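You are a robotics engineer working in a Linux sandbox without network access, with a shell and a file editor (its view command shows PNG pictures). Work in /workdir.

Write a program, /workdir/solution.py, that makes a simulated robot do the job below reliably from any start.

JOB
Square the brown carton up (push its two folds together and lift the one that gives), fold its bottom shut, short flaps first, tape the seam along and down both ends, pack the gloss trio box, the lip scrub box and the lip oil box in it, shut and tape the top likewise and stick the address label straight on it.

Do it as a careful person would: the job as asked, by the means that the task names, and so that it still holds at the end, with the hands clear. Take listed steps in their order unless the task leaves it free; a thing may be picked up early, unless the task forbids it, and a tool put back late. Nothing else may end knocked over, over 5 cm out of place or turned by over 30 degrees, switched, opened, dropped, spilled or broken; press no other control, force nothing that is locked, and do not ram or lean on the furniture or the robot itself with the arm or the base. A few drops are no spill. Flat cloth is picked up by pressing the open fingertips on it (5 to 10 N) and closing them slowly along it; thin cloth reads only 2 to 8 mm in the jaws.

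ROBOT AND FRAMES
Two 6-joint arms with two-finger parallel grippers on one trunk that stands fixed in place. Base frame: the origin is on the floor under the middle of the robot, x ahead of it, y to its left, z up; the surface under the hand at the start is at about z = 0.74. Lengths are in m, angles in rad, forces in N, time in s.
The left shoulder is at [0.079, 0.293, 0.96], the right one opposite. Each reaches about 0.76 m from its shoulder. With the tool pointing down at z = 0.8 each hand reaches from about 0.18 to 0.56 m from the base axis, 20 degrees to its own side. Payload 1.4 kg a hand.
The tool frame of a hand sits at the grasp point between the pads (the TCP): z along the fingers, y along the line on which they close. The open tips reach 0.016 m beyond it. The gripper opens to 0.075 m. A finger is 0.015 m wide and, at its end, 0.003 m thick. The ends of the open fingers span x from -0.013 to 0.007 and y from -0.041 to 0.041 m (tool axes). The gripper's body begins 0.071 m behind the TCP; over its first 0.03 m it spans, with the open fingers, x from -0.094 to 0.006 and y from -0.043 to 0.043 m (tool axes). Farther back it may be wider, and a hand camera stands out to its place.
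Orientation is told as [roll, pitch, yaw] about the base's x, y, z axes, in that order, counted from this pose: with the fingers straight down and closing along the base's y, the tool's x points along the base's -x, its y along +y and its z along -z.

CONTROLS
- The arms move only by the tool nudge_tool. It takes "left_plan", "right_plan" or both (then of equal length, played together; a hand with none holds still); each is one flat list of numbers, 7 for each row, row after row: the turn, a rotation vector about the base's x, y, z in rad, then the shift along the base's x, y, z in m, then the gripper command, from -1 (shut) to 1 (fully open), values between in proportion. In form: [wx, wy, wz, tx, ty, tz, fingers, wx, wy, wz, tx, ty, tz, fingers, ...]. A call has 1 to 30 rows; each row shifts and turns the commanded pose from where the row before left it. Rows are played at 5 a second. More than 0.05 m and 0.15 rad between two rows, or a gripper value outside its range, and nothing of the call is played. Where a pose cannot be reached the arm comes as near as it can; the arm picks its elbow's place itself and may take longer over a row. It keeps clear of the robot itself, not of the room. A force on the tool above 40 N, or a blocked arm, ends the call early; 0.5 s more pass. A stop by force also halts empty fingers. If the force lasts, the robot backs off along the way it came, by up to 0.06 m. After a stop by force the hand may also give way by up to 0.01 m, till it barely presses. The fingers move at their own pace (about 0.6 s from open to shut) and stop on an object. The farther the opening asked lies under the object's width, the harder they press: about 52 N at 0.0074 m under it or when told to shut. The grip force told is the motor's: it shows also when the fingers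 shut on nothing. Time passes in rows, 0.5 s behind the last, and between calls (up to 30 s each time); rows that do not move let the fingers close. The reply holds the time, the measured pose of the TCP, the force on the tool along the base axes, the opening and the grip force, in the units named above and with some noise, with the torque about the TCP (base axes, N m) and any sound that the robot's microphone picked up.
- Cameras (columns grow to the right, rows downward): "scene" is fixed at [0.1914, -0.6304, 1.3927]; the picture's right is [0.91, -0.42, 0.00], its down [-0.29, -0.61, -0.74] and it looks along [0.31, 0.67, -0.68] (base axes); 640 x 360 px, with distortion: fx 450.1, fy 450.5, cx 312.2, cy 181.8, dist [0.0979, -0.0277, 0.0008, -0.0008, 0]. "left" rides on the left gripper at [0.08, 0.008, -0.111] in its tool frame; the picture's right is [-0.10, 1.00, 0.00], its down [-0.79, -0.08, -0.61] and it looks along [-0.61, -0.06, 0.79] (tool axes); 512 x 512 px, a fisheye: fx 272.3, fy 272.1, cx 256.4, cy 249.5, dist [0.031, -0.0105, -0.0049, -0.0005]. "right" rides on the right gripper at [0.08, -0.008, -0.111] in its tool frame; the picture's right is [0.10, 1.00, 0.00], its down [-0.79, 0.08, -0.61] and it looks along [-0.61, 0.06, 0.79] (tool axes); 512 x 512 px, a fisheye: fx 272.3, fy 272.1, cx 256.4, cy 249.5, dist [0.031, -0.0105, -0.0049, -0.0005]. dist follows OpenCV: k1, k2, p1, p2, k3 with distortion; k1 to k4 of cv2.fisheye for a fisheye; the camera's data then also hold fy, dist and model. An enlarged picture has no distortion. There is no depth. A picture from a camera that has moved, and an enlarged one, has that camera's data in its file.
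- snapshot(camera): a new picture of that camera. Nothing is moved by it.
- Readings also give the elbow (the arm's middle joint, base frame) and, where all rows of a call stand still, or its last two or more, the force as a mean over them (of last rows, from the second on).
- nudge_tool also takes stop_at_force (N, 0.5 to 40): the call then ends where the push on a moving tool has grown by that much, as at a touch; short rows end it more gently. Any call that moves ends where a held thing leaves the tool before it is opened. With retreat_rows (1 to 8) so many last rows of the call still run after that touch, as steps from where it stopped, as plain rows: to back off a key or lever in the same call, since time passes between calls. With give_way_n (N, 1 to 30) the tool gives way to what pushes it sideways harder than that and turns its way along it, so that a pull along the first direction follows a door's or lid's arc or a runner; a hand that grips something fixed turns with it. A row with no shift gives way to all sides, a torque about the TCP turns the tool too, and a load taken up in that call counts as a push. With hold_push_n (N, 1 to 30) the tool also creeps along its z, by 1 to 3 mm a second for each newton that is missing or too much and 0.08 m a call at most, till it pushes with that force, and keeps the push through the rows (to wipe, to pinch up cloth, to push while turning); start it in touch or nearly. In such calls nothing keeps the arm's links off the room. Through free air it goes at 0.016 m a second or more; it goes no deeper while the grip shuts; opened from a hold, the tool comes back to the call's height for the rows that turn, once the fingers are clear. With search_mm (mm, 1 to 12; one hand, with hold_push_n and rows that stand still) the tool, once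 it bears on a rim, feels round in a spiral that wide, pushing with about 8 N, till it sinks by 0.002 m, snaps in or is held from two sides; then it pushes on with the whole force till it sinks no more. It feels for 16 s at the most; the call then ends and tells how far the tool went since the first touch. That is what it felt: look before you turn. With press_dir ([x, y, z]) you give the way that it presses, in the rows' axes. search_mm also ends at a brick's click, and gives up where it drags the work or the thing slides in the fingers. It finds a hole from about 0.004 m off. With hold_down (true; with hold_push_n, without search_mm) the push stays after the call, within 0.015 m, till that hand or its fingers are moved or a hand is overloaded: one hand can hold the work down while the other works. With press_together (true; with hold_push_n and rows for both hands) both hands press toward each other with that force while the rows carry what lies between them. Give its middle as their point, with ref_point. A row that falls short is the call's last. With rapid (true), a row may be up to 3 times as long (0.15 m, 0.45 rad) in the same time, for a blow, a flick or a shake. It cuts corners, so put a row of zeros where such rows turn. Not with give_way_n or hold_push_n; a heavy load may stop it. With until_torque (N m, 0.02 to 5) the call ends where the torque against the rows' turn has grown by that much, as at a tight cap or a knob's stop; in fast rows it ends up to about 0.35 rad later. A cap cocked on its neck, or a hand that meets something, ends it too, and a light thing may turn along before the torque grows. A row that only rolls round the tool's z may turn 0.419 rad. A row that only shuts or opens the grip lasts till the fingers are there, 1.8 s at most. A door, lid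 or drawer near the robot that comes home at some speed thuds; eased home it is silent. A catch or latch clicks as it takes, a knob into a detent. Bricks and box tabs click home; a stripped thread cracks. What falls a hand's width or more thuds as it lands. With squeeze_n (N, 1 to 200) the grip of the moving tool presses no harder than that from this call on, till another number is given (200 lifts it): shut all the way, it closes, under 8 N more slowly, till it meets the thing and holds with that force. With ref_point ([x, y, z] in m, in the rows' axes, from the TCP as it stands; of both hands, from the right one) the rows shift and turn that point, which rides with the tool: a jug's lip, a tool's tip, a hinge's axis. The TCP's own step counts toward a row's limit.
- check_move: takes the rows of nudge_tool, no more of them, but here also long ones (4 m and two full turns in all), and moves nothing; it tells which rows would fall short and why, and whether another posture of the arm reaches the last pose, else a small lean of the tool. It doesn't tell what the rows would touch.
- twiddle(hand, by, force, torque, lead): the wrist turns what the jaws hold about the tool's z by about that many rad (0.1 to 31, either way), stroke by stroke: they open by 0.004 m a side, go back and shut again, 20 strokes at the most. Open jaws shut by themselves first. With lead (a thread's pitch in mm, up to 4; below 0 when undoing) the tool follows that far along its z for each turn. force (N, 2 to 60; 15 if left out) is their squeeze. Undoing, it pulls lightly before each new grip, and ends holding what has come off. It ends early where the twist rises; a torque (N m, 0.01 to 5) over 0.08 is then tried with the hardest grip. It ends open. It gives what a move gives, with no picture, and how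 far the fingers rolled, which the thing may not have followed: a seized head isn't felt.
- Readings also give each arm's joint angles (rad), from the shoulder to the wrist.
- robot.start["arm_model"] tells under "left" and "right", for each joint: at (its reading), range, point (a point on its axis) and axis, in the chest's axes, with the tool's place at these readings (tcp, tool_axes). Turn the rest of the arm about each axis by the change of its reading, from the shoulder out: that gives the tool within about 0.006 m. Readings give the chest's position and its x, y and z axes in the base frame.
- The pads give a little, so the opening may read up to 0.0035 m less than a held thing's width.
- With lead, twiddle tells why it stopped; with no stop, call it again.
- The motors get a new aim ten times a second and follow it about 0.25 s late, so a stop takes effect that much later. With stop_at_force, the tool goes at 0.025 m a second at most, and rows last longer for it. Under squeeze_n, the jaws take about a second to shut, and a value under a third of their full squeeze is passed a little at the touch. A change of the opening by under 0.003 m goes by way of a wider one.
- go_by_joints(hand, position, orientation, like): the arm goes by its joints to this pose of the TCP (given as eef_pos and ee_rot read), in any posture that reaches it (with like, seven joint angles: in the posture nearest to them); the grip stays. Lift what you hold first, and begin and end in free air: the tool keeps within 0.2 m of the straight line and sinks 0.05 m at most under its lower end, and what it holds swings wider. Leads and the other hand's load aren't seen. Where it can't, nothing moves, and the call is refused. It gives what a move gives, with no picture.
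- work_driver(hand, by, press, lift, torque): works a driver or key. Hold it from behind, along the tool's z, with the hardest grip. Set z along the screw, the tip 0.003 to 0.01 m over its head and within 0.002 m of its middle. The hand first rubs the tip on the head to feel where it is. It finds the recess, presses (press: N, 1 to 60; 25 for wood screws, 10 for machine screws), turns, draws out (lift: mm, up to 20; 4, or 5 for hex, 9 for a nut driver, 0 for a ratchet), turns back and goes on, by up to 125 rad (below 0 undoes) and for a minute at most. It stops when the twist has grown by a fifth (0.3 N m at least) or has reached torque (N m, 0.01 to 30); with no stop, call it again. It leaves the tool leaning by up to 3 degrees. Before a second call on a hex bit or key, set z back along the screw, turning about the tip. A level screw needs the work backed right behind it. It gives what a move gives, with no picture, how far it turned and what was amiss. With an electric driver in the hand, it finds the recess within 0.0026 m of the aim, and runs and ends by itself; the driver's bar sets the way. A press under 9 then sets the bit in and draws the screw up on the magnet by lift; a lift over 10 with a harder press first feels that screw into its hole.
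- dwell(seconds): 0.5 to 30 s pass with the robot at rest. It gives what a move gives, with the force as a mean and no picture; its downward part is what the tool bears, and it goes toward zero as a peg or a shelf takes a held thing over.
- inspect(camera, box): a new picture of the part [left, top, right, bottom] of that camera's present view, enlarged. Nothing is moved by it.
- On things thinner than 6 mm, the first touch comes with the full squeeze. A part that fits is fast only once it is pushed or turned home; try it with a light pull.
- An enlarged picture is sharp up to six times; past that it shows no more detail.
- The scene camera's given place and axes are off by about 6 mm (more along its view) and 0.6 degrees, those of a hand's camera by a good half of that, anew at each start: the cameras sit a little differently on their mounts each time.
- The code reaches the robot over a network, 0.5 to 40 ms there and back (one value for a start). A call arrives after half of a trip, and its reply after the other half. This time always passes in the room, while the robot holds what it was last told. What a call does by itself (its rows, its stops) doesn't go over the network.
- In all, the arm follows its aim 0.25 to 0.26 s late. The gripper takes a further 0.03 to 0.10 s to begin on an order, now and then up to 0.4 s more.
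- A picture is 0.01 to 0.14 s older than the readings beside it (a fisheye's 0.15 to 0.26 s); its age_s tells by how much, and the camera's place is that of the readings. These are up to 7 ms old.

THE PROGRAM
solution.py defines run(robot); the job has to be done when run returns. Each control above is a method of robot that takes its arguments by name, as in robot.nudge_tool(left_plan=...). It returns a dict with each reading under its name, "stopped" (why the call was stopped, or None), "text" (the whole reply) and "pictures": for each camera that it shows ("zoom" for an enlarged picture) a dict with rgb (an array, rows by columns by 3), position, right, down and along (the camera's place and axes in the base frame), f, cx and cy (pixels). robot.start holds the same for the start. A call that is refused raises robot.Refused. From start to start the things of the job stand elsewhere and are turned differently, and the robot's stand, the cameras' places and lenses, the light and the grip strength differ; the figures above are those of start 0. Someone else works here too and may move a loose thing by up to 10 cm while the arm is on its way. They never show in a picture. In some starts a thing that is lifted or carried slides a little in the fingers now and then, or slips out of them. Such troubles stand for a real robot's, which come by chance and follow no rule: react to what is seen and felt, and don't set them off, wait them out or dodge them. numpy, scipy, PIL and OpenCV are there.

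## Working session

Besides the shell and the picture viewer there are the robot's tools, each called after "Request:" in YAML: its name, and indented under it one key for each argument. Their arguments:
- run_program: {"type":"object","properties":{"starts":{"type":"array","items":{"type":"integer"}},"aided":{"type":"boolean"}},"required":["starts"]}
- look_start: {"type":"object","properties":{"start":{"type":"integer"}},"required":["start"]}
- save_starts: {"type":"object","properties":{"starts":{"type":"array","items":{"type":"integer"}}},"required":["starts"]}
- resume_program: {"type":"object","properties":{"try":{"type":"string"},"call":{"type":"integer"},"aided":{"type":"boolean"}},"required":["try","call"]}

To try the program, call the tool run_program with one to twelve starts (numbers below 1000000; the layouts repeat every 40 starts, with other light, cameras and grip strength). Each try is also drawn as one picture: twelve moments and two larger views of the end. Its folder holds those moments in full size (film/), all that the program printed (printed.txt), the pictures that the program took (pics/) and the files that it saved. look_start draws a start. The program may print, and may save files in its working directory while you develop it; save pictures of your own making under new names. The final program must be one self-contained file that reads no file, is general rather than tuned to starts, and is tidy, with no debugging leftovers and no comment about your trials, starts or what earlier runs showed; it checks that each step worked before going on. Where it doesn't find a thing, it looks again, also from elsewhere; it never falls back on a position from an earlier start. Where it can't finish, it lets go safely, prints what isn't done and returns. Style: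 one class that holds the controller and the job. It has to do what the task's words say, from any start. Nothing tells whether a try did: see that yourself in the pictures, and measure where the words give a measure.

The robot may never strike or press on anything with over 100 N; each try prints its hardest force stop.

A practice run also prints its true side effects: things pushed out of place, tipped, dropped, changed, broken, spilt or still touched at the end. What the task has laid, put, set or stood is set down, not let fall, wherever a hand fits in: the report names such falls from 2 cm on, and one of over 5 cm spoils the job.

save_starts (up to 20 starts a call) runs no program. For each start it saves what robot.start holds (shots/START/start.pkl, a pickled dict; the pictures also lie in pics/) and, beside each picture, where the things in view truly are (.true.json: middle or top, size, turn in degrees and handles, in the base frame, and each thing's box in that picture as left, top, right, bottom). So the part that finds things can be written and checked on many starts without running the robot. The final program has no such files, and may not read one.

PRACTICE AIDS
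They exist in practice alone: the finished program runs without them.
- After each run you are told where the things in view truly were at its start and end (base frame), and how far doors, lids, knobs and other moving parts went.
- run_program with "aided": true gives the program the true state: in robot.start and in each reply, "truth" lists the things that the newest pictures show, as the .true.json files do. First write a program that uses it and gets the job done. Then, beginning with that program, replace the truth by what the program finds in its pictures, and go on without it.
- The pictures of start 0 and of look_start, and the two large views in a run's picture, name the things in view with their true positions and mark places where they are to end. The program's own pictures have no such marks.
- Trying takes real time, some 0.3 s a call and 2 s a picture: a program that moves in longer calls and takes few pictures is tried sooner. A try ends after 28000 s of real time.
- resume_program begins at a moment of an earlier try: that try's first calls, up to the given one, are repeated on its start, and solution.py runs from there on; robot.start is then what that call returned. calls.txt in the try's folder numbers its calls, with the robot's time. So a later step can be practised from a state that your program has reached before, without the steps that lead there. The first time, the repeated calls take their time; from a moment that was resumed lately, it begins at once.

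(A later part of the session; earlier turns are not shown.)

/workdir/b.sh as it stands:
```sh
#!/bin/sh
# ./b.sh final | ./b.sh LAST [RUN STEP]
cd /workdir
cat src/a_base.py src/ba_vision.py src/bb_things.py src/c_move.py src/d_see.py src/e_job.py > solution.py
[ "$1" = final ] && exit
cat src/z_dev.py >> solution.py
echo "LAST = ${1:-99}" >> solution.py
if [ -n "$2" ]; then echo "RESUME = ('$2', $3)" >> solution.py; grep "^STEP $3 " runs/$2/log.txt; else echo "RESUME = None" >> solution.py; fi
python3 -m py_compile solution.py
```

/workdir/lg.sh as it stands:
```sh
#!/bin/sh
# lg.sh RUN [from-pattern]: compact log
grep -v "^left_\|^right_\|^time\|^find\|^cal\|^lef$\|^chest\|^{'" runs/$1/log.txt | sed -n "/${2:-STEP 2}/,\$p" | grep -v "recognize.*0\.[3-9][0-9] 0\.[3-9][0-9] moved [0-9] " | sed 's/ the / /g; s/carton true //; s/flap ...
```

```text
truly, parts that move: brown carton left bottom flap turns from 90 (shut) to 0 (open) degrees: 0 at the start, -0.3 to 0 on the way, -0.3 at the end; brown carton front bottom flap turns from 90 (shut) to 0 (open) degrees: 0 at the start, 0 to 1.3 on the way, 1 at the end; brown carton left wall turns from 90 (shut) to 0 (open) degrees: 2 at the start, 2 to 135 on the way, 44.4 at the end; brown carton back bottom flap turns from 90 (shut) to 0 (open) degrees: 0 at the start, -8.8 to 0 on the way, -1.3 at the end; brown carton back wall turns from 90 (shut) to 0 (open) degrees: 178 at the start, 45 to 178 on the way, 135.6 at the end; brown carton left top flap turns from 90 (shut) to 0 (open) degrees: 0 at the start, 0 to 6.6 on the way, 1.8 at the end; brown carton front top flap turns from 90 (shut) to 0 (open) degrees: 0 at the start, -0.1 to 1.3 on the way, 0.1 at the end; brown carton right wall turns from 90 (shut) to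 0 (open) degrees: 2 at the start, 2 to 135 on the way, 44.4 at the end
Trying to stand the carton bottom up: an arm cannot follow its way.
Trying to stand the carton bottom up: an arm cannot follow its way.
Trying to stand the carton bottom up: the right arm cannot reach its place.
Trying to stand the carton bottom up: an arm cannot follow its way.
Trying to stand the carton bottom up: the left arm cannot reach its place.
Trying to stand the carton bottom up: the left arm cannot reach its place.
Trying to stand the carton bottom up: the hands find no way to lead the carton.
Not done: stand the carton bottom up; fold the bottom's short flaps; fold the bottom's long flaps; tape the bottom; turn the carton over; pack the gloss trio box; pack the lip scrub box; pack the lip oil box; fold the top's short flaps; fold the top's long flaps; tape the top; put the tape gun back; stick the label on

start 495: the program ran to its end; ended at 1695 s after 798 calls; force stops 0; side effects: none; picture: runs/066_start495/film.png
truly, at the start (base frame, m): brown carton middle [0.325, -0.1, 0.742], turned -110.0 degrees; gloss trio box middle [0.364, 0.097, 0.753], turned 31.0 degrees; brown carton inside top [0.283, -0.085, 0.823], turned -110.0 degrees; lip scrub box middle [0.436, 0.309, 0.76], turned -126.0 degrees; lip oil box middle [0.268, 0.234, 0.756], turned -141.0 degrees; address label middle [0.484, 0.148, 0.815], turned -96.0 degrees; brown carton left wall middle [0.335, -0.071, 0.748], turned to 2.0 degrees (shut 90.0, open 0.0); label feeder middle [0.51, 0.145, 0.777], turned -96.0 degrees; brown carton left bottom flap middle [0.253, -0.042, 0.748], turned to 0.0 degrees (shut 90.0, open 0.0); brown carton left top flap middle [0.417, -0.101,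 0.748], turned to 0.0 degrees (shut 90.0, open 0.0); brown carton front bottom flap middle [0.239, -0.069, 0.742], turned to 0.0 degrees (shut 90.0, open 0.0); brown carton front top flap middle [0.411, -0.131, 0.742], turned to 0.0 degrees (shut 90.0, open 0.0); brown carton back wall middle [0.271, -0.25, 0.751], turned to 178.0 degrees (shut 90.0, open 0.0); brown carton back bottom flap middle [0.185, -0.22, 0.751], turned to 0.0 degrees (shut 90.0, open 0.0); brown carton back top flap middle [0.357, -0.281, 0.751], turned to 0.0 degrees (shut 90.0, open 0.0); brown carton right wall middle [0.261, -0.279, 0.745], turned to 2.0 degrees (shut 90.0, open 0.0)
truly, at the end (base frame, m): brown carton middle [0.377, -0.18, 0.792], turned 150.0 degrees; address label middle [0.436, -0.079, 0.845], turned -119.0 degrees; red tape gun middle [0.363, -0.487, 0.769], turned 3.0 degrees; brown carton front top flap middle [0.397, -0.144, 0.843], turned to 90.2 degrees (shut 90.0, open 0.0); label feeder middle [0.51, 0.145, 0.777], turned -96.0 degrees; brown carton left top flap middle [0.476, -0.144, 0.839], turned to 90.0 degrees (shut 90.0, open 0.0); brown carton right top flap middle [0.355, -0.07, 0.838], turned to 91.1 degrees (shut 90.0, open 0.0); brown carton left wall middle [0.512, -0.163, 0.792], turned to 87.7 degrees (shut 90.0, open 0.0); brown carton right wall middle [0.319, -0.051, 0.792], turned to 87.7 degrees (shut 90.0, open 0.0); brown carton back top flap middle [0.433, -0.07, 0.843], turned to 90.3 degrees (shut 90.0, open 0.0); brown carton back wall middle [0.454, -0.035, 0.792], turned to 92.3 degrees (shut 90.0, open 0.0)
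truly, parts that move: brown carton left wall turns from 90 (shut) to 0 (open) degrees: 2 at the start, 2 to 135 on the way, 87.7 at the end; brown carton left bottom flap turns from 90 (shut) to 0 (open) degrees: 0 at the start, -1 to 155.5 on the way, 89.7 at the end; brown carton left top flap turns from 90 (shut) to 0 (open) degrees: 0 at the start, -3.1 to 148.6 on the way, 90 at the end; brown carton front bottom flap turns from 90 (shut) to 0 (open) degrees: 0 at the start, -31.3 to 90.4 on the way, 90 at the end; brown carton front top flap turns from 90 (shut) to 0 (open) degrees: 0 at the start, -30.8 to 90.4 on the way, 90.2 at the end; brown carton back wall turns from 90 (shut) to 0 (open) degrees: 178 at the start, 45 to 178 on the way, 92.3 at the end; brown carton back bottom flap turns from 90 (shut) to 0 (open) degrees: 0 at the start, -26.7 to 90.4 on the way, 90 at the end; brown carton back top flap turns from 90 (shut) to 0 (open) degrees: 0 at the start, -31.8 to 90.3 on the way, 90.3 at the end

start 503: the program ran to its end; ended at 1681 s after 790 calls; force stops 0; side effects: none; picture: runs/066_start503/film.png
truly, at the start (base frame, m): brown carton middle [0.464, -0.168, 0.742], turned -90.0 degrees; gloss trio box middle [0.315, 0.1, 0.753], turned -172.0 degrees; brown carton inside top [0.419, -0.168, 0.823], turned -90.0 degrees; lip scrub box middle [0.461, 0.299, 0.76], turned 115.0 degrees; lip oil box middle [0.48, 0.055, 0.756], turned -54.0 degrees; address label middle [0.578, 0.112, 0.815], turned -90.0 degrees; brown carton front bottom flap middle [0.373, -0.168, 0.742], turned to 0.0 degrees (shut 90.0, open 0.0); brown carton left bottom flap middle [0.377, -0.138, 0.748], turned to 0.0 degrees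 (shut 90.0, open 0.0); brown carton back bottom flap middle [0.373, -0.328, 0.751], turned to 0.0 degrees (shut 90.0, open 0.0); brown carton left wall middle [0.464, -0.138, 0.748], turned to 2.0 degrees (shut 90.0, open 0.0); brown carton right bottom flap middle [0.377, -0.358, 0.745], turned to -0.0 degrees (shut 90.0, open 0.0); brown carton back wall middle [0.464, -0.328, 0.751], turned to 178.0 degrees (shut 90.0, open 0.0); brown carton right wall middle [0.464, -0.358, 0.745], turned to 2.0 degrees (shut 90.0, open 0.0); brown carton left top flap middle [0.551, -0.138, 0.748], turned to 0.0 degrees (shut 90.0, open 0.0); brown carton front top flap middle [0.555, -0.168, 0.742], turned to 0.0 degrees (shut 90.0, open 0.0); brown carton back top flap middle [0.555, -0.328, 0.751], turned to 0.0 degrees (shut 90.0, open 0.0)
truly, at the end (base frame, m): brown carton middle [0.385, -0.178, 0.792], turned 148.0 degrees; address label middle [0.445, -0.078, 0.846], turned -122.0 degrees; brown carton front top flap middle [0.406, -0.144, 0.843], turned to 90.3 degrees (shut 90.0, open 0.0); red tape gun middle [0.478, -0.569, 0.769], turned 10.0 degrees; brown carton left top flap middle [0.486, -0.146, 0.838], turned to 92.0 degrees (shut 90.0, open 0.0); brown carton right top flap middle [0.366, -0.07, 0.838], turned to 91.1 degrees (shut 90.0, open 0.0); brown carton left wall middle [0.521, -0.166, 0.792], turned to 88.5 degrees (shut 90.0, open 0.0); brown carton right wall middle [0.331, -0.049, 0.792], turned to 88.5 degrees (shut 90.0, open 0.0); brown carton back top flap middle [0.446, -0.072, 0.843], turned to 90.3 degrees (shut 90.0, open 0.0); label feeder middle [0.604, 0.112, 0.777], turned -90.0 degrees; brown carton back wall middle [0.467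, -0.037, 0.792], turned to 91.5 degrees (shut 90.0, open 0.0)
truly, parts that move: brown carton front bottom flap turns from 90 (shut) to 0 (open) degrees: 0 at the start, -1.8 to 90.6 on the way, 90 at the end; brown carton left bottom flap turns from 90 (shut) to 0 (open) degrees: 0 at the start, 0 to 159.6 on the way, 89.7 at the end; brown carton back bottom flap turns from 90 (shut) to 0 (open) degrees: 0 at the start, -3 to 90.5 on the way, 90 at the end; brown carton left wall turns from 90 (shut) to 0 (open) degrees: 2 at the start, 2 to 135 on the way, 88.5 at the end; brown carton right bottom flap turns from 90 (shut) to 0 (open) degrees: -0 at the start, -0 to 153.4 on the way, 89.7 at the end; brown carton back wall turns from 90 (shut) to 0 (open) degrees: 178 at the start, 45 to 178 on the way, 91.5 at the end; brown carton right wall turns from 90 (shut) to 0 (open) degrees: 2 at the start, 2 to 135 on the way, 88.5 at the end; brown carton left top flap turns from 90 (shut) to 0 (open) degrees: 0 at the start, 0 to 152 on the way, 92 at the end
Trying to square the carton up: a move was stopped (stopped in row 7 (left hand): the arm was blocked (hand on something outside); the commanded pose is now the measured one).

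start 512: the program ran to its end; ended at 1461 s after 692 calls; force stops 0; side effects: none; picture: runs/066_start512/film.png
truly, at the start (base frame, m): brown carton middle [0.426, -0.178, 0.742], turned -88.0 degrees; gloss trio box middle [0.364, 0.21, 0.753], turned -72.0 degrees; brown carton inside top [0.381, -0.18, 0.823], turned -88.0 degrees; lip scrub box middle [0.316, 0.036, 0.76], turned 121.0 degrees; lip oil box middle [0.49, 0.013, 0.756], turned -89.0 degrees; address label middle [0.592, 0.149, 0.815], turned -108.0 degrees; brown carton left bottom flap middle [0.338, -0.151, 0.748], turned to 0.0 degrees (shut 90.0, open 0.0); brown carton front bottom flap middle [0.335, -0.181, 0.742], turned to 0.0 degrees (shut 90.0, open 0.0); brown carton left wall middle [0.425, -0.148, 0.748], turned to 2.0 degrees (shut 90.0, open 0.0); brown carton back bottom flap middle [0.34, -0.341, 0.751], turned to 0.0 degrees (shut 90.0, open 0.0); brown carton left top flap middle [0.512, -0.145, 0.748], turned to 0.0 degrees (shut 90.0, open 0.0); brown carton front top flap middle [0.517, -0.175, 0.742], turned to 0.0 degrees (shut 90.0, open 0.0); brown carton back wall middle [0.431, -0.338, 0.751], turned to 178.0 degrees (shut 90.0, open 0.0); brown carton right bottom flap middle [0.345, -0.371, 0.745], turned to -0.0 degrees (shut 90.0, open 0.0); label feeder middle [0.617, 0.141, 0.777], turned -108.0 degrees; brown carton right wall middle [0.432, -0.368, 0.745], turned to 2.0 degrees (shut 90.0, open 0.0)
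truly, at the end (base frame, m): brown carton middle [0.38, -0.128, 0.792], turned 148.0 degrees; address label middle [0.435, -0.027, 0.845], turned -123.0 degrees; red tape gun middle [0.468, -0.552, 0.769], turned 21.0 degrees; brown carton right wall middle [0.327, 0.002, 0.792], turned to 87.9 degrees (shut 90.0, open 0.0); brown carton back top flap middle [0.441, -0.021, 0.843], turned to 90.4 degrees (shut 90.0, open 0.0); brown carton front top flap middle [0.402, -0.094, 0.843], turned to 90.3 degrees (shut 90.0, open 0.0); brown carton back wall middle [0.462, 0.014, 0.792], turned to 92.1 degrees (shut 90.0, open 0.0); brown carton left top flap middle [0.481, -0.096, 0.838], turned to 92.2 degrees (shut 90.0, open 0.0); label feeder middle [0.617, 0.141, 0.777], turned -108.0 degrees; brown carton left wall middle [0.516, -0.117, 0.792], turned to 87.9 degrees (shut 90.0, open 0.0)
truly, parts that move: brown carton left bottom flap turns from 90 (shut) to 0 (open) degrees: 0 at the start, 0 to 151.7 on the way, 89.7 at the end; brown carton front bottom flap turns from 90 (shut) to 0 (open) degrees: 0 at the start, -2 to 90.4 on the way, 90 at the end; brown carton left wall turns from 90 (shut) to 0 (open) degrees: 2 at the start, 2 to 135 on the way, 87.9 at the end; brown carton back bottom flap turns from 90 (shut) to 0 (open) degrees: 0 at the start, -3.3 to 90.4 on the way, 90 at the end; brown carton left top flap turns from 90 (shut) to 0 (open) degrees: 0 at the start, -0.1 to 151.9 on the way, 92.2 at the end; brown carton front top flap turns from 90 (shut) to 0 (open) degrees: 0 at the start, -34.9 to 90.5 on the way, 90.3 at the end; brown carton back wall turns from 90 (shut) to 0 (open) degrees: 178 at the start, 45 to 178 on the way, 92.1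 at the end; brown carton right bottom flap turns from 90 (shut) to 0 (open) degrees: -0 at the start, -0 to 150.6 on the way, 89.7 at the end
```

```bash
cd /workdir; ./b.sh final; wc -l solution.py; ./lg.sh 066_start527 "STEP 13" 200 | head -70; grep -n seam runs/066_start529/log.txt | head -20; cat runs/066_start529/printed.txt | tail -12
```

```text
2255 solution.py
S13 585 t1231
stopped 610 roll_on:2392<lay_tape:2016<tape:2068 stopped in row 3 (right hand): held thing left tool; comma
STOP roll_on:1998<roll_on:2392 1283.3 stopped in row 3 (right hand): held thing left tool; commanded pose is now measured one
TROUBLE T a move was stopped (stopped in row 3 (right hand): held thing left tool; commanded pose is now measured one) ['tape:2068', 'lay_tape:2016', 'roll_on:2392', 'roll_on:1998', 'move:867', 'play:
  #91 429,-68,792 u84,-55,0 skew -2 90,92,53,53/90,90,90,90 | guess off -8,11,1 0,0,-1 | fit 0.61/6 err 3,2,1 0,0,0 -1 0,1,0,-1 work:2247
  #92 recognize tape gun 0.13 0.26 moved None err ? at 456,-64 -10 locate:1230
NOT FOUND tape gun
TROUBLE T tape gun is not found ['tape:2062', 'take_gun:1938', 'locate:1232', 'find:2355', 'find:1215']
  #108 429,-68,792 u84,-55,0 skew -2 90,92,53,53/90,90,90,90 | guess off 4,2,1 0,0,0 | fit 0.60/6 err 4,2,1 0,0,0 -0 -1,-2,0,0 work:2247
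  #109 recognize tape gun 0.15 0.10 moved None err ? at 456,-64 -10 locate:1230
NOT FOUND tape gun
TROUBLE T tape gun is not found ['tape:2062', 'take_gun:1938', 'locate:1232', 'find:2355', 'find:1215']
  #125 429,-68,792 u84,-55,0 skew -2 90,92,53,53/90,90,90,90 | guess off 4,2,1 0,0,0 | fit 0.62/6 err 4,3,1 0,0,0 0 1,-1,0,1 work:2247
  #126 recognize tape gun 0.17 0.21 moved None err ? at 456,-64 -10 locate:1230
NOT FOUND tape gun
TROUBLE T tape gun is not found ['tape:2062', 'take_gun:1938', 'locate:1232', 'find:2355', 'find:1215']
  #142 429,-68,792 u84,-55,0 skew -2 90,92,53,53/90,90,90,90 | guess off 4,3,1 0,0,0 | fit 0.61/6 err 4,3,1 0,0,0 -0 -1,-6,0,1 work:2247
  #143 recognize tape gun 0.17 0.22 moved None err ? at 456,-64 -10 locate:1230
NOT FOUND tape gun
TROUBLE T tape gun is not found ['tape:2062', 'take_gun:1938', 'locate:1232', 'find:2355', 'find:1215']
  #159 429,-68,792 u84,-55,0 skew -2 90,92,53,53/90,90,90,90 | guess off 4,3,1 0,0,0 | fit 0.58/6 err 5,3,1 0,0,0 0 1,-3,0,0 work:2247
  #160 recognize tape gun 0.15 0.13 moved None err -196,64 78.4 at 456,-64 -10 locate:1230
NOT FOUND tape gun
TROUBLE T tape gun is not found ['tape:2062', 'take_gun:1938', 'locate:1232', 'find:2355', 'find:1215']
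  #176 429,-68,792 u84,-55,0 skew -2 90,92,53,53/90,90,90,90 | guess off 6,3,1 0,0,0 | fit 0.58/6 err 2,1,1 0,0,-1 -1 -1,-1,0,1 work:2247
  #177 recognize tape gun 0.13 0.26 moved None err ? at 456,-64 -10 locate:1230
NOT FOUND tape gun
TROUBLE T tape gun is not found ['tape:2062', 'take_gun:1938', 'locate:1232', 'find:2355', 'find:1215']
  #193 429,-68,792 u84,-55,0 skew -2 90,92,53,53/90,90,90,90 | guess off 2,1,1 0,0,-1 | fit 0.60/6 err 3,3,1 0,0,0 -0 0,-5,0,0 work:2247
END call 997 t1888
48:  #67 seam #################################################...#######
88:  #112 seam ###########################################################
Trying to tape the bottom: a move was stopped (stopped in row 9 (right hand): the held thing left the tool; the commanded pose is now the measured one).
Not done: the tape has gaps.
```

```bash
cd /workdir; sed -n 235,420p src/e_job.py
```

```text
                self.open_tube()
        if abs(self.carton.skew) > 14:
            raise Trouble('the carton does not stay square')

    def open_tube(self):
        """Pushes the folds together, lifts the right one and holds the tube over-folded till it has set."""
        if self.carton and self.carton.skew > 80:
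            c, R, _, _ = self.carton
            self.carton, self.room = None, {name: box for name, box in self.room.items() if not name.startswith('carton')}
            self.room['flat carton'] = Box(at_height(c, TABLE + .007), yawed(yaw_of(R[:, 0])), THINGS['flat carton'].half)
        if self.carton is None:
            self.lay_flat()
            self.set_carton(lying(self.room['flat carton'], 88))
        u, w, start = self.carton.R[:, 0], -self.carton.R[:, 2], 90 - self.carton.skew
        base = at_height(self.carton.c - u * .08 * sin(self.carton.skew), TABLE) - w * .01
        level, roll = {h: 0 for h in HANDS}, max(-20 - yaw_of(base + u * .3 - ARMS['right'].root), 0)

        def left(lean, out=0, lift=0, force=None):
            p = base - u * (.113 + out) + EZ * (lift + level['left'])
            return tip(p, turn(-w * lean * DEG) @ frame_zx(-EZ, -w), -1, force)

        def right(angle, lean, out=0, lift=0, force=None):
            p = base + u * (.114 + out) + mix(u, EZ, angle) * .16 + EZ * (lift + level['right'] - .003)
            return tip(p, turn(w * lean * DEG) @ frame_zx(-EZ, u) @ yawed(roll), -1, force)

        def squeeze(push, angle, left_lean, right_lean):
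            """Pushes the folds together; tells how much farther apart they stay than those of a tube at that angle."""
            way = unit(u * .22 + mix(u, EZ, angle) * .16)
            self.move({'left': left(left_lean, 0, 0, push * way - EZ * 3), 'right': right(angle, right_lean, 0, 0, -push * way)},
                      .08, .4)
            return (self.lag('left') - self.lag('right')) @ way

        left_lean, right_lean = np.interp(start, (22, 93), (25, 42)), np.interp(start, (0, 75), (20, 0))
        flat = start < 8
        start = 0 if flat else start
        self.meet({'left': left(left_lean, .015, .04), 'right': right(start, right_lean, .018, .04)})
        self.move({'left': left(left_lean, .011, 0, -EZ * 2.5),
                   'right': right(start, right_lean, .015, 0, -EZ * 2.5 * flat)}, .04, rest=2)
        for h in HANDS if flat else ():
            level[h] = -self.lag(h)[2] + (.0005 if h == 'right' else 0)
        self.move({'right': right(start, right_lean, .015, .002)})
        base = base - u * .011
        self.move({'right': right(start, right_lean, -.002, .001, -u * 2)}, .04)
        if flat:
            gap = squeeze(15, 0, 25, 20)
            squeeze(15, 22, 25, 15)
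            squeeze(23, 22, 25, 15)
            for push, left_lean, right_lean in ((15, 27, 12), (19, 22, 16), (22, 27, 20)):
                if (give := gap - .0005 * (push - 15) - squeeze(push, 40, left_lean, right_lean)) > -.007:
                    break
            else:
                squeeze(10, 0, 25, 20)
                squeeze(0, 0, 25, 20)
                raise Trouble('neither fold gives')
            if give > .04:
                raise Trouble('a hand has slipped off its fold')
        for push, angle, left_lean, right_lean in ((9, 45, 30, 10), (6, 75, 35, 0), (5, 93, 42, 0)):
            if angle >= min(start, 93):
                squeeze(push, angle, left_lean, right_lean)
        force = 9 * mix(u, EZ, 70)
        self.move({'left': left(42, 0, 0, force - EZ * 3), 'right': right(97, 0, 0, 0, -force)}, .08)
        self.move({'left': [left(38, .03, .06), left(25, .12, .19)]})
        self.move({'right': [right(angle, 0, 0, 0, -7 * mix(u, EZ, steep)) for angle, steep in ((118, 75), (139, 80))]}, .06)
        self.wait(10)
        self.move({'right': [right(118, 0, 0, 0, -2 * mix(u, EZ, 75)), right(100, 0, .005), right(80, 0, .015),
                             right(80, 0, .03, .045)]}, .08)
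        states = [lying(Box(base + w * .01 + u * .08, np.c_[u, w, EZ], None), skew) for skew in (0, 35, 62, 87)]
        self.set_carton(states[0])
        self.see_carton(states[1:], skew=10)

    def lead_carton(self, goal):
        """Pinches one of the upper long flaps and leads the carton to the goal.

        One that lies is first tipped up on the lower finger, till the flap is in line with the jaws. It then sags in them,
        so it is brought down at a slant, to roll on to its end over the rim that lands first.
        """
        start, lies, paths = self.carton, self.carton.R[2, 2] < .5, []
        hover = goal._replace(c=goal.c - goal.R[:, 1] * .065 * lies)
        for tilt in (22, 34) if lies else (0,):
            tilts = [tipped(start, tilt * share) for share in (0, .5, 1)]
            stages = [(settled(between(tilts[-1], hover, share)), .005 + lies * min(.01 + .1 * share, .038))
                      for share in np.linspace(0, 1, 6)]
            for grasp in flap_pinches(start):
                first, *up = [on(state, grasp, .016 * sin(tilt))._replace(R=tilts[-1].R @ grasp.R) for state in tilts]
                paths.append([shifted(first, start.R[:, 2] * .032), first, *up,
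                              *[on(state, grasp, lift, EZ * lies) for state, lift in stages],
                              on(goal, grasp), on(goal, grasp, .05)])
        scores = np.array([np.minimum(self.rate(h, [ways[:2] for ways in paths], ('arm',), .006),
                                      self.rate(h, paths, ('carton', 'arm')))
                           - np.linspace(0, .3, len(paths)) + .2 * (h == 'left' and not lies) for h in HANDS])
        if scores.max() < -.35:
            raise Trouble('the hands find no way to lead the carton')
        hand, best = np.unravel_index(scores.argmax(), scores.shape)
        h, ways = HANDS[hand], [way._replace(grip=None) for way in paths[best]]
        self.rest(OTHER[h])
        self.arrive(h, paths[best][0])
        if length(self.lag(h)) > .014:
            raise Trouble('the hand does not get to the flap')
        self.move({h: ways[1:4]}, .06)
        self.jaws(h, -1)
        self.move({h: ways[4:-2]}, .08, .4)
        self.trim(h, [EZ])
        self.move({h: ways[-2]}, .04)
        self.jaws(h, 0)
        self.move({h: ways[-1]})
        self.set_carton(goal)
        self.see_carton([start] if lies else [start, between(start, goal, .5)], skew=2 if start.flaps.max() > 60 else 6)

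    def place_carton(self, work):
        """Sees to it that the carton stands at the place for that work."""
        for _ in range(5):
            goal = settled(self.carton._replace(c=self.spots[work].c, R=self.spots[work].R))
            if apart(*[Box(carton.c, carton.R, vec(.11, .08, 0)) for carton in (self.carton, goal)]) < .025:
                return
            self.lead_carton(goal)
        raise Trouble('the carton does not come to its place')

    def stand_up(self):
        if self.carton.R[2, 2] < .5 and self.carton.skew > 14:
            self.square()
        self.place_carton('short flaps')

    def roll_path(self, axis, most, after, h, grasp):
        """One hand's waypoints for a quarter turn of the carton about the axis, which runs from left to right.

        The hand turns along by `most`. The fingertips bear beside the carton's middle, toward the side that is to come up,
        so that its weight helps it round.
        """
        before, (lean, flip, pitch) = self.carton, grasp
        swing = wrap(yaw_of(after.R @ (axis @ before.R)) - yaw_of(axis))

        def way(angle, out=0, lift=0, push=0):
            across = heading(yaw_of(axis) + swing * angle / 90)
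            inward, front = across if h == 'left' else -across, np.cross(EZ, across)
            height = (before.c[2] - TABLE) * cos(angle) + (after.c[2] - TABLE) * sin(angle)
            middle = at_height(before.c + (after.c - before.c) * angle / 90, TABLE + height + lift)
            ahead = mix(front, -EZ, pitch + min(angle, most))
            R = frame_zx(mix(inward, ahead, lean), -ahead * flip)
            p = middle - mix(front, -EZ, angle) * .022 - mix(EZ, front, angle) * BOARD - inward * (.08 + BOARD + out)
            return poke(p, R, inward, push * inward)._replace(grip=.1)

        return ([way(0, .04, .02), way(0, .015), way(0), way(0, push=7)]
                + [way(angle, 0, .025, 7) for angle in range(0, 91, 15)] + [way(90, 0, .002, 7), way(90), way(90, .035)])

    def roll(self):
        """Takes the carton by its long walls between both hands and tips it forward by a quarter turn."""
        axis, options, plans = -self.carton.R[:, 1] * np.sign(self.carton.R[1, 1]), {}, []
        for h in HANDS:
            grasps = list(product((40, 47, 33, 54), (1, -1), (25, 15, 35, 5, 45, 55, 65)))
            scores = self.rate(h, [self.roll_path(axis, 0, self.carton, h, grasp)[2:3] for grasp in grasps], ('arm',), .01)
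            options[h] = [grasp for grasp, score in zip(grasps, scores) if score > min(.4, scores.max() - .2)]
        for most, yaw, spot in product((90, 77, 64), (-106, -112, -100), (self.spots['short flaps'], self.spots['long flaps'])):
            swing = yawed(yaw - yaw_of(axis))
            states = [settled(self.carton._replace(c=spot.c, R=swing @ turn(-axis * angle * DEG) @ self.carton.R))
                      for angle in (90, 0, 180)]
            path = partial(self.roll_path, axis, most, states[0])
            score, grasps = self.rate_pair(options, path, ('carton',))
            plans.append((score - (90 - most) * .005, grasps, path, states))
            if score > .25:
                break
        score, grasps, path, states = max(plans, key=lambda plan: plan[0])
        if score < -.4:
            raise Trouble('the hands find no way to turn the carton')
        paths = {h: path(h, grasps[h]) for h in HANDS}
        self.meet({h: paths[h][0] for h in HANDS})
        self.move({h: paths[h][1] for h in HANDS})
        self.settle(*HANDS)
        for first, last, speed in ((2, 4, .04), (4, 12, .15), (12, 14, .06)):
            self.move({h: paths[h][first:last] for h in HANDS}, speed, .7)
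        self.set_carton(faced_up(states[0]))
        self.see_carton([faced_up(state) for state in states[1:]])

    def turn_over(self):
        """Gives the carton quarter turns till it stands on its taped end."""
        for _ in range(5):
            if self.carton.R[2, 2] > .5 and self.carton.flaps[1].min() > 60:
                return self.spread_long_flaps()
            self.roll()
        raise Trouble('the carton does not turn over')

    def flap_point(self, kind, h, angle, out, radius):
        """A point that far outside the inner face of the upper flap on that hand's side; a radius below 0 is on its wall."""
        inward, face = self.flap_axes(kind, h, angle)
        half, height = (.11, .0465) if kind == 'short' else (.08, .05)
        return self.carton.c + EZ * height - inward * half + mix(EZ, inward, angle) * radius - face * out
```

```bash
cd /workdir; ./lg.sh 066_start493 "STEP 2" 200 | head -90; grep -n "def rate" -A48 src/c_move.py
```

```text
S2 110 t196
  #33 recognize flat carton 0.71 0.28 moved 2 err -2,0 -0.0 at 299,-150 -120 locate:1230
  #35 recognize flat carton 0.71 0.25 moved 11 err 4,1 -0.1 at 298,-134 -90 locate:1230
  #37 293,-66,823 u-2,-100,0 skew 8 0,0,0,0/0,0,0,1 | guess off 4,23,1 0,0,2 | fit 0.48/4 err 1,1,0 0,0,0 0 0,-1,0,0 open_tube:1658
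  #39 300,-7,822 u-11,-99,0 skew -10 1,0,0,1/0,1,-1,1 | guess off -5,-36,1 0,0,5 | fit 0.52/4 err 0,-1,0 0,0,0 1 1,1,3,-1 open_tube:1658
S3 172 t340
SHORT 174 lead_carton:1685<place_carton:1704<stand_up:1710 left row 13 (row 13: arm would meet robot's body; short by 0.012 m and 0.087 rad)
SHORT 175 lead_carton:1685<place_carton:1704<stand_up:1710 left row 1 (row 1: arm would meet robot's body; short by 0.025 m and 0.105 rad)
SHORT 176 lead_carton:1685<place_carton:1704<stand_up:1710 left row 1 (row 1: arm would meet robot's body; short by 0.025 m and 0.122 rad)
SHORT 177 lead_carton:1685<place_carton:1704<stand_up:1710 left row 1 (row 1: arm would meet robot's body; short by 0.018 m and 0.14 rad)
SHORT 178 lead_carton:1685<place_carton:1704<stand_up:1710 left row 1 (row 1: arm would meet robot's body; short by 0.017 m and 0.14 rad)
SHORT 179 lead_carton:1685<place_carton:1704<stand_up:1710 left row 1 (row 1: arm would meet robot's body; short by 0.013 m and 0.14 rad)
SHORT 180 lead_carton:1685<place_carton:1704<stand_up:1710 left row 1 (row 1: arm would meet robot's body; short by 0.014 m and 0.14 rad)
SHORT 181 lead_carton:1685<place_carton:1704<stand_up:1710 left row 1 (row 1: arm would meet robot's body; short by 0.014 m and 0.14 rad)
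SHORT 182 lead_carton:1685<place_carton:1704<stand_up:1710 left row 1 (row 1: arm would meet robot's body; short by 0.012 m and 0.14 rad)
STOP arrive:1003<lead_carton:1685 356.7 None
TROUBLE T an arm cannot follow its way ['stand_up:1710', 'place_carton:1704', 'lead_carton:1685', 'arrive:1003', 'go:985', 'play:2386', 'play:842']
SHORT 183 work:2247<run:2423<<module>:74 left row 1 (row 1: arm would meet robot's body; short by 0.008 m and 0.017 rad)
SHORT 214 lead_carton:1685<place_carton:1704<stand_up:1710 left row 6 (row 6: arm would meet robot's body; short by 0.025 m and 0.017 rad)
SHORT 215 lead_carton:1685<place_carton:1704<stand_up:1710 left row 1 (row 1: arm would meet robot's body; short by 0.02 m and 0.035 rad)
SHORT 216 lead_carton:1685<place_carton:1704<stand_up:1710 left row 1 (row 1: arm would meet robot's body; short by 0.045 m and 0.07 rad)
SHORT 217 lead_carton:1685<place_carton:1704<stand_up:1710 left row 1 (row 1: arm would meet robot's body; short by 0.039 m and 0.052 rad)
SHORT 218 lead_carton:1685<place_carton:1704<stand_up:1710 left row 1 (row 1: arm would meet robot's body; short by 0.042 m and 0.07 rad)
SHORT 219 lead_carton:1685<place_carton:1704<stand_up:1710 left row 1 (row 1: arm would meet robot's body; short by 0.047 m and 0.087 rad)
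SHORT 220 lead_carton:1685<place_carton:1704<stand_up:1710 left row 1 (row 1: arm would meet robot's body; short by 0.048 m and 0.122 rad)
SHORT 221 lead_carton:1685<place_carton:1704<stand_up:1710 left row 1 (row 1: arm would meet robot's body; short by 0.035 m and 0.122 rad)
SHORT 222 lead_carton:1685<place_carton:1704<stand_up:1710 left row 1 (row 1: arm would meet robot's body; short by 0.038 m and 0.14 rad)
STOP arrive:1003<lead_carton:1685 481.9 None
TROUBLE T an arm cannot follow its way ['stand_up:1710', 'place_carton:1704', 'lead_carton:1685', 'arrive:1003', 'go:985', 'play:2386', 'play:842']
  #53 306,-28,800 u-10,-100,0 skew 46 -1,0,-1,1/0,2,-1,0 | guess off -6,20,23 0,0,-1 | fit 0.40/138 err -20,-40,31 0,0,0 -36 84,90,43,53 work:2247
TROUBLE T right arm cannot reach its place ['stand_up:1710', 'place_carton:1704', 'lead_carton:1685', 'arrive:1003', 'go:974']
  #57 305,-28,800 u-10,-100,0 skew 46 -1,0,-1,1/0,2,-1,0 | guess off -20,-40,31 0,0,0 | fit 0.39/84 err -25,-31,32 0,0,0 -35 86,92,48,50 work:2247
SHORT 264 lead_carton:1685<place_carton:1704<stand_up:1710 left row 12 (row 12: arm would meet robot's body; short by 0.011 m and 0.07 rad)
SHORT 265 lead_carton:1685<place_carton:1704<stand_up:1710 left row 1 (row 1: arm would meet robot's body; short by 0.042 m and 0.14 rad)
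SHORT 266 lead_carton:1685<place_carton:1704<stand_up:1710 left row 1 (row 1: arm would meet robot's body; short by 0.026 m and 0.14 rad)
SHORT 267 lead_carton:1685<place_carton:1704<stand_up:1710 left row 1 (row 1: arm would meet robot's body; short by 0.023 m and 0.14 rad)
SHORT 268 lead_carton:1685<place_carton:1704<stand_up:1710 left row 1 (row 1: arm would meet robot's body; short by 0.018 m and 0.14 rad)
SHORT 269 lead_carton:1685<place_carton:1704<stand_up:1710 left row 1 (row 1: arm would meet robot's body; short by 0.017 m and 0.14 rad)
SHORT 270 lead_carton:1685<place_carton:1704<stand_up:1710 left row 1 (row 1: arm would meet robot's body; short by 0.012 m and 0.14 rad)
SHORT 271 lead_carton:1685<place_carton:1704<stand_up:1710 left row 1 (row 1: arm would meet robot's body; short by 0.011 m and 0.14 rad)
SHORT 272 lead_carton:1685<place_carton:1704<stand_up:1710 left row 1 (row 1: arm would meet robot's body; short by 0.01 m and 0.14 rad)
STOP arrive:1003<lead_carton:1685 639.8 None
TROUBLE T an arm cannot follow its way ['stand_up:1710', 'place_carton:1704', 'lead_carton:1685', 'arrive:1003', 'go:985', 'play:2386', 'play:842']
  #59 306,-28,800 u-10,-100,0 skew 46 -1,0,-1,1/0,2,-1,0 | guess off -25,-31,32 0,0,0 | fit 0.38/30 err -19,-42,25 0,0,1 -41 81,87,40,36 work:2247
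TROUBLE T left arm cannot reach its place ['stand_up:1710', 'place_carton:1704', 'lead_carton:1685', 'arrive:1003', 'go:974']
TROUBLE T left arm cannot reach its place ['stand_up:1710', 'place_carton:1704', 'lead_carton:1685', 'arrive:1003', 'go:974']
  #83 305,-28,800 u10,100,0 skew -46 2,0,-1,0/0,-1,-1,1 | guess off 85,-12,70 -124,6,-124 | fit 0.51/128 err 2,2,1 0,0,0 1 1,1,1,7 lead_carton:1696
TROUBLE T hands find no way to lead carton ['stand_up:1710', 'place_carton:1704', 'lead_carton:1681']
  #85 306,-28,800 u10,100,0 skew -46 2,0,-1,0/0,-1,-1,1 | guess off 2,2,1 0,0,0 | fit 0.52/6 err 2,1,0 0,0,0 0 2,1,0,7 work:2247
END call 387 t1054
191:    def rate(self, h, paths, ignore=(), room=.015):
192-        """For each path: 1 where it keeps well off the joints' limits and the room, below 0 where it does not."""
193-        q, margin = self.postures(h, paths)
194-        score = np.minimum(margin.min(1) / (20 * DEG), 1)
195-        score[np.abs(np.diff(q, axis=1)).max((1, 2), initial=0) > 2.2] = -1
196-        some = score > 0
197-        if some.any():
198-            gap = self.clearance(h, q[some], paths[0][0].grip, ignore, True).min(1)
199-            score[some] = np.minimum(score[some], gap / room)
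200-        return score
201-
202-    def best_of(self, h, options, path_of, ignore=(), room=.015):
203-        """The best rating of an option's path, earlier options being preferred, and that option."""
204-        score = self.rate(h, [path_of(option) for option in options], ignore, room) - np.linspace(0, .3, len(options))
205-        return score.max(), options[score.argmax()]
206-
207-    def choose(self, h, options, path_of, ignore=(), room=.015):
208-        score, option = self.best_of(h, options, path_of, ignore, room)
209-        if score < -.45:
210-            raise Trouble(f'the {h} hand finds no room for its work')
211-        return option
212-
213:    def rate_pair(self, options, path_of, ignore=(), room=.015):
214-        """The best rating of two paths that the hands follow together, and each hand's option for it."""
215-        kept, scores, balls = [], [], []
216-        for h in HANDS:
217-            paths = [path_of(h, option) for option in options[h]]
218-            score = self.rate(h, paths, ignore + ('arm',), room) - np.linspace(0, .3, len(paths))
219-            best = np.argsort(-score)[:30]
220-            kept.append([options[h][i] for i in best])
221-            scores.append(score[best])
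222-            balls.append(self.balls(h, self.postures(h, [paths[i] for i in best])[0], paths[0][0].grip))
223-        gaps = np.array([ball_gap((centres, balls[0][1]), balls[1]).min(-1) for centres in balls[0][0]])
224-        worst = np.minimum(np.minimum.outer(*scores), gaps / .025)
225-        i, j = np.unravel_index(np.argmax(worst + .1 * np.add.outer(*scores)), worst.shape)
226-        return worst[i, j], {'left': kept[0][i], 'right': kept[1][j]}
227-
228-    def choose_pair(self, options, path_of, ignore=(), room=.015):
229-        score, chosen = self.rate_pair(options, path_of, ignore, room)
230-        if score < -.4:
231-            raise Trouble('the two hands find no room for their work')
232-        return chosen
233-
234-    def route(self, h, goal, grip):
235-        """The postures by which the arm gets to the goal and keeps off everything; a load is carried low."""
236-        start, t = self.target[h].q, np.linspace(0, 1, 16)[:, None]
237-        ends = self.clearance(h, np.array([start, goal]), grip)
238-
239-        def cost(*via):
240-            legs = list(zip((start, *via), (*via, goal)))
241-            q = np.concatenate([a + (b - a) * t for a, b in legs])
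242-            p = forward(self.arm[h], q)[0]
243-            need = np.minimum(ends[0] + .3 * length(p - p[0]), ends[1] + .3 * length(p - p[-1])) - .003
244-            lack = (np.minimum(need, .03) - self.clearance(h, q, grip)).max()
245-            return max(lack, 0), sum(np.abs(b - a).max() for a, b in legs) + (5 * p[:, 2].max() if self.held[h] else 0)
246-
247-        best, best_via = cost(), []
248-        for i in range(600):
249-            if best[0] == 0 and (i == 0 or i > (200 if self.held[h] else 50)):
250-                break
251-            if len(best_via) and i % 2:
252-                around, spread = best_via, .3
253-            else:
254-                shares = vec(.5) if i % 4 else vec(.1, .9)
255-                around, spread = start + (goal - start) * shares[:, None] + vec(0, -.15, -.1, 0, 0, 0), 1
256-            via = around + spread * vec(.3, .35, .35, .35, .3, .15) * self.rng.normal(size=around.shape)
257-            via = np.clip(via, LIMITS[:, 0] + .25, LIMITS[:, 1] - .25)
258-            tried = cost(*via)
259-            if tried < best:
260-                best, best_via = tried, via
261-        if best[0] > .015:
```

```bash
cd /workdir; grep -n "trunk\|'body'\|chest" src/*.py | head; grep -n "def balls" -A42 src/c_move.py; sed -n 261,345p src/c_move.py; cat st.py; sed -n 174,176p runs/066_start493/calls.txt | cut -c1-300; grep -n "def play" -A48 src/c_move.py
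```

```text
src/bb_things.py:218:# The table, as far as it might reach, and the robot's own trunk.
src/bb_things.py:219:FIXTURES = {'table': block((.6, 0, TABLE - .1), (1, 2, .1)), 'trunk': block((-.025, 0, .86), (.197, .425, .025)),
src/d_see.py:75:            like = likeness(self.tints_at(view, points, [self.room['trunk']]), colour) - .5
167:    def balls(self, h, q=None, grip=None):
168-        target = self.target[h]
169-        return arm_balls(self.arm[h], target.q if q is None else q, target.grip if grip is None else grip,
170-                         self.held[h] and self.held[h].balls)
171-
172-    def clearance(self, h, q, grip=None, ignore=(), touching=False):
173-        """Least distance of the arm in the postures q from the room and the other arm."""
174-        centres, radii = self.balls(h, q, grip)
175-        if touching:
176-            radii[FINGER_ENDS] = -1
177-        joints, t = forward(self.arm[h], q)[2], np.linspace(0, 1, 5)[:, None]
178-        boxes = [box for name, box in self.room.items() if not name.startswith(ignore)]
179-        gaps = [(box_gap(box, centres) - radii).min(-1) for box in boxes]
180-        upper_arm = joints[..., 1:2, :] * (1 - t) + joints[..., 2:3, :] * t, np.full(len(t), .052)
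181-        gaps.append(ball_gap((centres[..., :-11, :], radii[:-11]), upper_arm))
182-        gaps.append(dot(joints[..., 4, :] - self.arm[h].root, heading(q[..., :1] / DEG)) - .08)
183-        if 'arm' not in ignore:
184-            gaps.append(ball_gap((centres, radii), self.balls(OTHER[h])) - .01)
185-        return np.min(gaps, 0)
186-
187-    def postures(self, h, paths):
188-        return inverse(self.arm[h], np.array([[way.p for way in path] for path in paths]),
189-                       np.array([[way.R for way in path] for path in paths]))
190-
191-    def rate(self, h, paths, ignore=(), room=.015):
192-        """For each path: 1 where it keeps well off the joints' limits and the room, below 0 where it does not."""
193-        q, margin = self.postures(h, paths)
194-        score = np.minimum(margin.min(1) / (20 * DEG), 1)
195-        score[np.abs(np.diff(q, axis=1)).max((1, 2), initial=0) > 2.2] = -1
196-        some = score > 0
197-        if some.any():
198-            gap = self.clearance(h, q[some], paths[0][0].grip, ignore, True).min(1)
199-            score[some] = np.minimum(score[some], gap / room)
200-        return score
201-
202-    def best_of(self, h, options, path_of, ignore=(), room=.015):
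203-        """The best rating of an option's path, earlier options being preferred, and that option."""
204-        score = self.rate(h, [path_of(option) for option in options], ignore, room) - np.linspace(0, .3, len(options))
205-        return score.max(), options[score.argmax()]
206-
207-    def choose(self, h, options, path_of, ignore=(), room=.015):
208-        score, option = self.best_of(h, options, path_of, ignore, room)
209-        if score < -.45:
        if best[0] > .015:
            raise Trouble(f'the {h} arm finds no free way')
        return [*best_via, goal]

    def go(self, h, way, spin=.9):
        """Takes the hand through free air to the waypoint."""
        goal, margin = inverse(self.arm[h], way.p, way.R)
        if margin < -2 * DEG:
            raise Trouble(f'the {h} arm cannot reach its place')
        now, targets = self.target[h], []
        grip = now.grip if way.grip is None or self.held[h] else way.grip
        self.bias[h] = np.zeros(6)
        for q in self.route(h, goal, max(grip, now.grip)):
            q0 = now.q
            rows = max(5 * (np.abs(q - q0) * vec(1, 1, 1, .8, .8, .7)).max() / spin,
                       length(forward(self.arm[h], q)[0] - forward(self.arm[h], q0)[0]) / (.06 * spin), 1)
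            for t in pace(rows, q is goal):
                now = self.next_target(now, q0 + (q - q0) * t, np.zeros(6), grip)
                targets.append({h: now})
        self.play(targets + targets[-1:])
        self.reconcile(h, .1 if self.held[h] else .2)

    def reconcile(self, h, share):
        """Draws the record of the commanded pose, which rows only add to, toward the pose that the arm bears out."""
        (p, R), (p0, R0) = self.command_for(h, self.target[h]._replace(q=self.joints(h))), self.sent[h]
        self.sent[h] = p0 + share * (p - p0), turn(share * turn_of(R @ R0.T)) @ R0

    def meet(self, ways):
        """Takes the hands to their waypoints one after the other; the second makes way for the first if need be."""
        first, way = next(iter(ways.items()))
        if ball_gap(self.balls(first, inverse(self.arm[first], way.p, way.R)[0]), self.balls(OTHER[first])) < .03:
            self.rest(OTHER[first])
        for h, way in ways.items():
            self.go(h, way)
        self.settle(*ways)

    def arrive(self, h, way, spin=.9):
        self.go(h, way, spin)
        self.settle(h)

import os,pickle,numpy as np,types
os.makedirs('/tmp/w',exist_ok=True); os.chdir('/tmp/w')
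src=''.join(open('/workdir/src/'+f).read() for f in 'a_base.py ba_vision.py bb_things.py c_move.py d_see.py e_job.py'.split())
exec(src,globals()); Base=Packer
exec(open('/workdir/src/z_dev.py').read(),globals())
def load(run,f):
    d=unplain(pickle.load(open(f'/workdir/runs/{run}/{f}.pkl','rb'))); s=Base.__new__(Base); s.__dict__.update(d['state']); s.rng=np.random.default_rng(0); return s,d
174 350.7 s nudge_tool
175 351.4 s nudge_tool
176 352.2 s nudge_tool
107:    def play(self, targets):
108-        """Sends a list of joint targets, one for each moving hand in each row.
109-
110-        It goes on past a few rows that fall short, where an arm counts as blocked although it stands where it is wanted,
111-        and where the fingers only lose touch with a flap.
112-        """
113-        patience = 8
114-        while targets:
115-            rows = self.rows_for(targets)
116-            self.reading = self.robot.nudge_tool(**{h + '_plan': [x for row in rows for x in row[0][h]] for h in targets[0]})
117-            self.heard += ''.join(re.findall('heard: .*', self.reading['text']))
118-            stop = self.reading['stopped'] or ''
119-            short = dict(re.findall(r'(left|right) hand out of reach.*?row (\d+)', self.reading['text']))
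120-            lost_touch = re.findall(r'row (\d+).*left the tool', stop) * all(load is None for load in self.held.values())
121-            _, sent, i = rows[min(*map(int, [*short.values(), *lost_touch]), len(rows), 30) - 1]
122-            self.sent.update(sent)
123-            self.target.update(targets[i])
124-            if stop:
125-                self.sent = {h: self.read_pose(h) for h in HANDS}
126-                stands = 'blocked' in stop and all(length(self.lag(h)) < (.05 if self.held[h] else .02) for h in sent)
127-                if patience < 3 or not (stands or lost_touch):
128-                    for h in HANDS:
129-                        self.stay(h, self.target[h].grip)
130-                    raise Trouble(f'a move was stopped ({stop})')
131-                i, patience = i - (patience > 5), patience - 3
132-            for h in short:
133-                self.bias[h] = np.zeros(6)
134-                self.reconcile(h, 1)
135-            targets, patience = targets[i + 1:], patience - len(short)
136-            if patience < 0:
137-                raise Trouble('an arm cannot follow its way')
138-
139-    def move(self, paths, speed=.1, spin=.6, rest=1):
140-        """Moves the hands together along straight lines through their waypoints."""
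141-        paths = {h: path if isinstance(path, list) else [path] for h, path in paths.items()}
142-        now, targets, count = {h: self.target[h] for h in paths}, [], max(map(len, paths.values()))
143-        for i in range(count):
144-            stretches, rows = {}, 1
145-            for h, path in paths.items():
146-                way, (p0, R0) = path[min(i, len(path) - 1)], forward(self.arm[h], now[h].q)[:2]
147-                p, R = p0 if way.p is None else way.p, R0 if way.R is None else way.R
148-                force = np.zeros(3) if way.force is None else way.force
149-                start, rotation = p0 + R0 @ way.at, turn_of(R @ R0.T)
150-                shift, change = p + R @ way.at - start, np.r_[force, np.cross(R @ way.at, force)] - now[h].wrench
151-                stretches[h] = way, start, shift, R0, rotation, now[h], change
152-                rows = max(rows, 5 * length(shift) / speed, 5 * length(rotation) / spin, length(change[:3]) / 4)
153-            for t in pace(rows, i == count - 1):
154-                for h, (way, start, shift, R0, rotation, first, change) in stretches.items():
155-                    R = turn(rotation * t) @ R0
```

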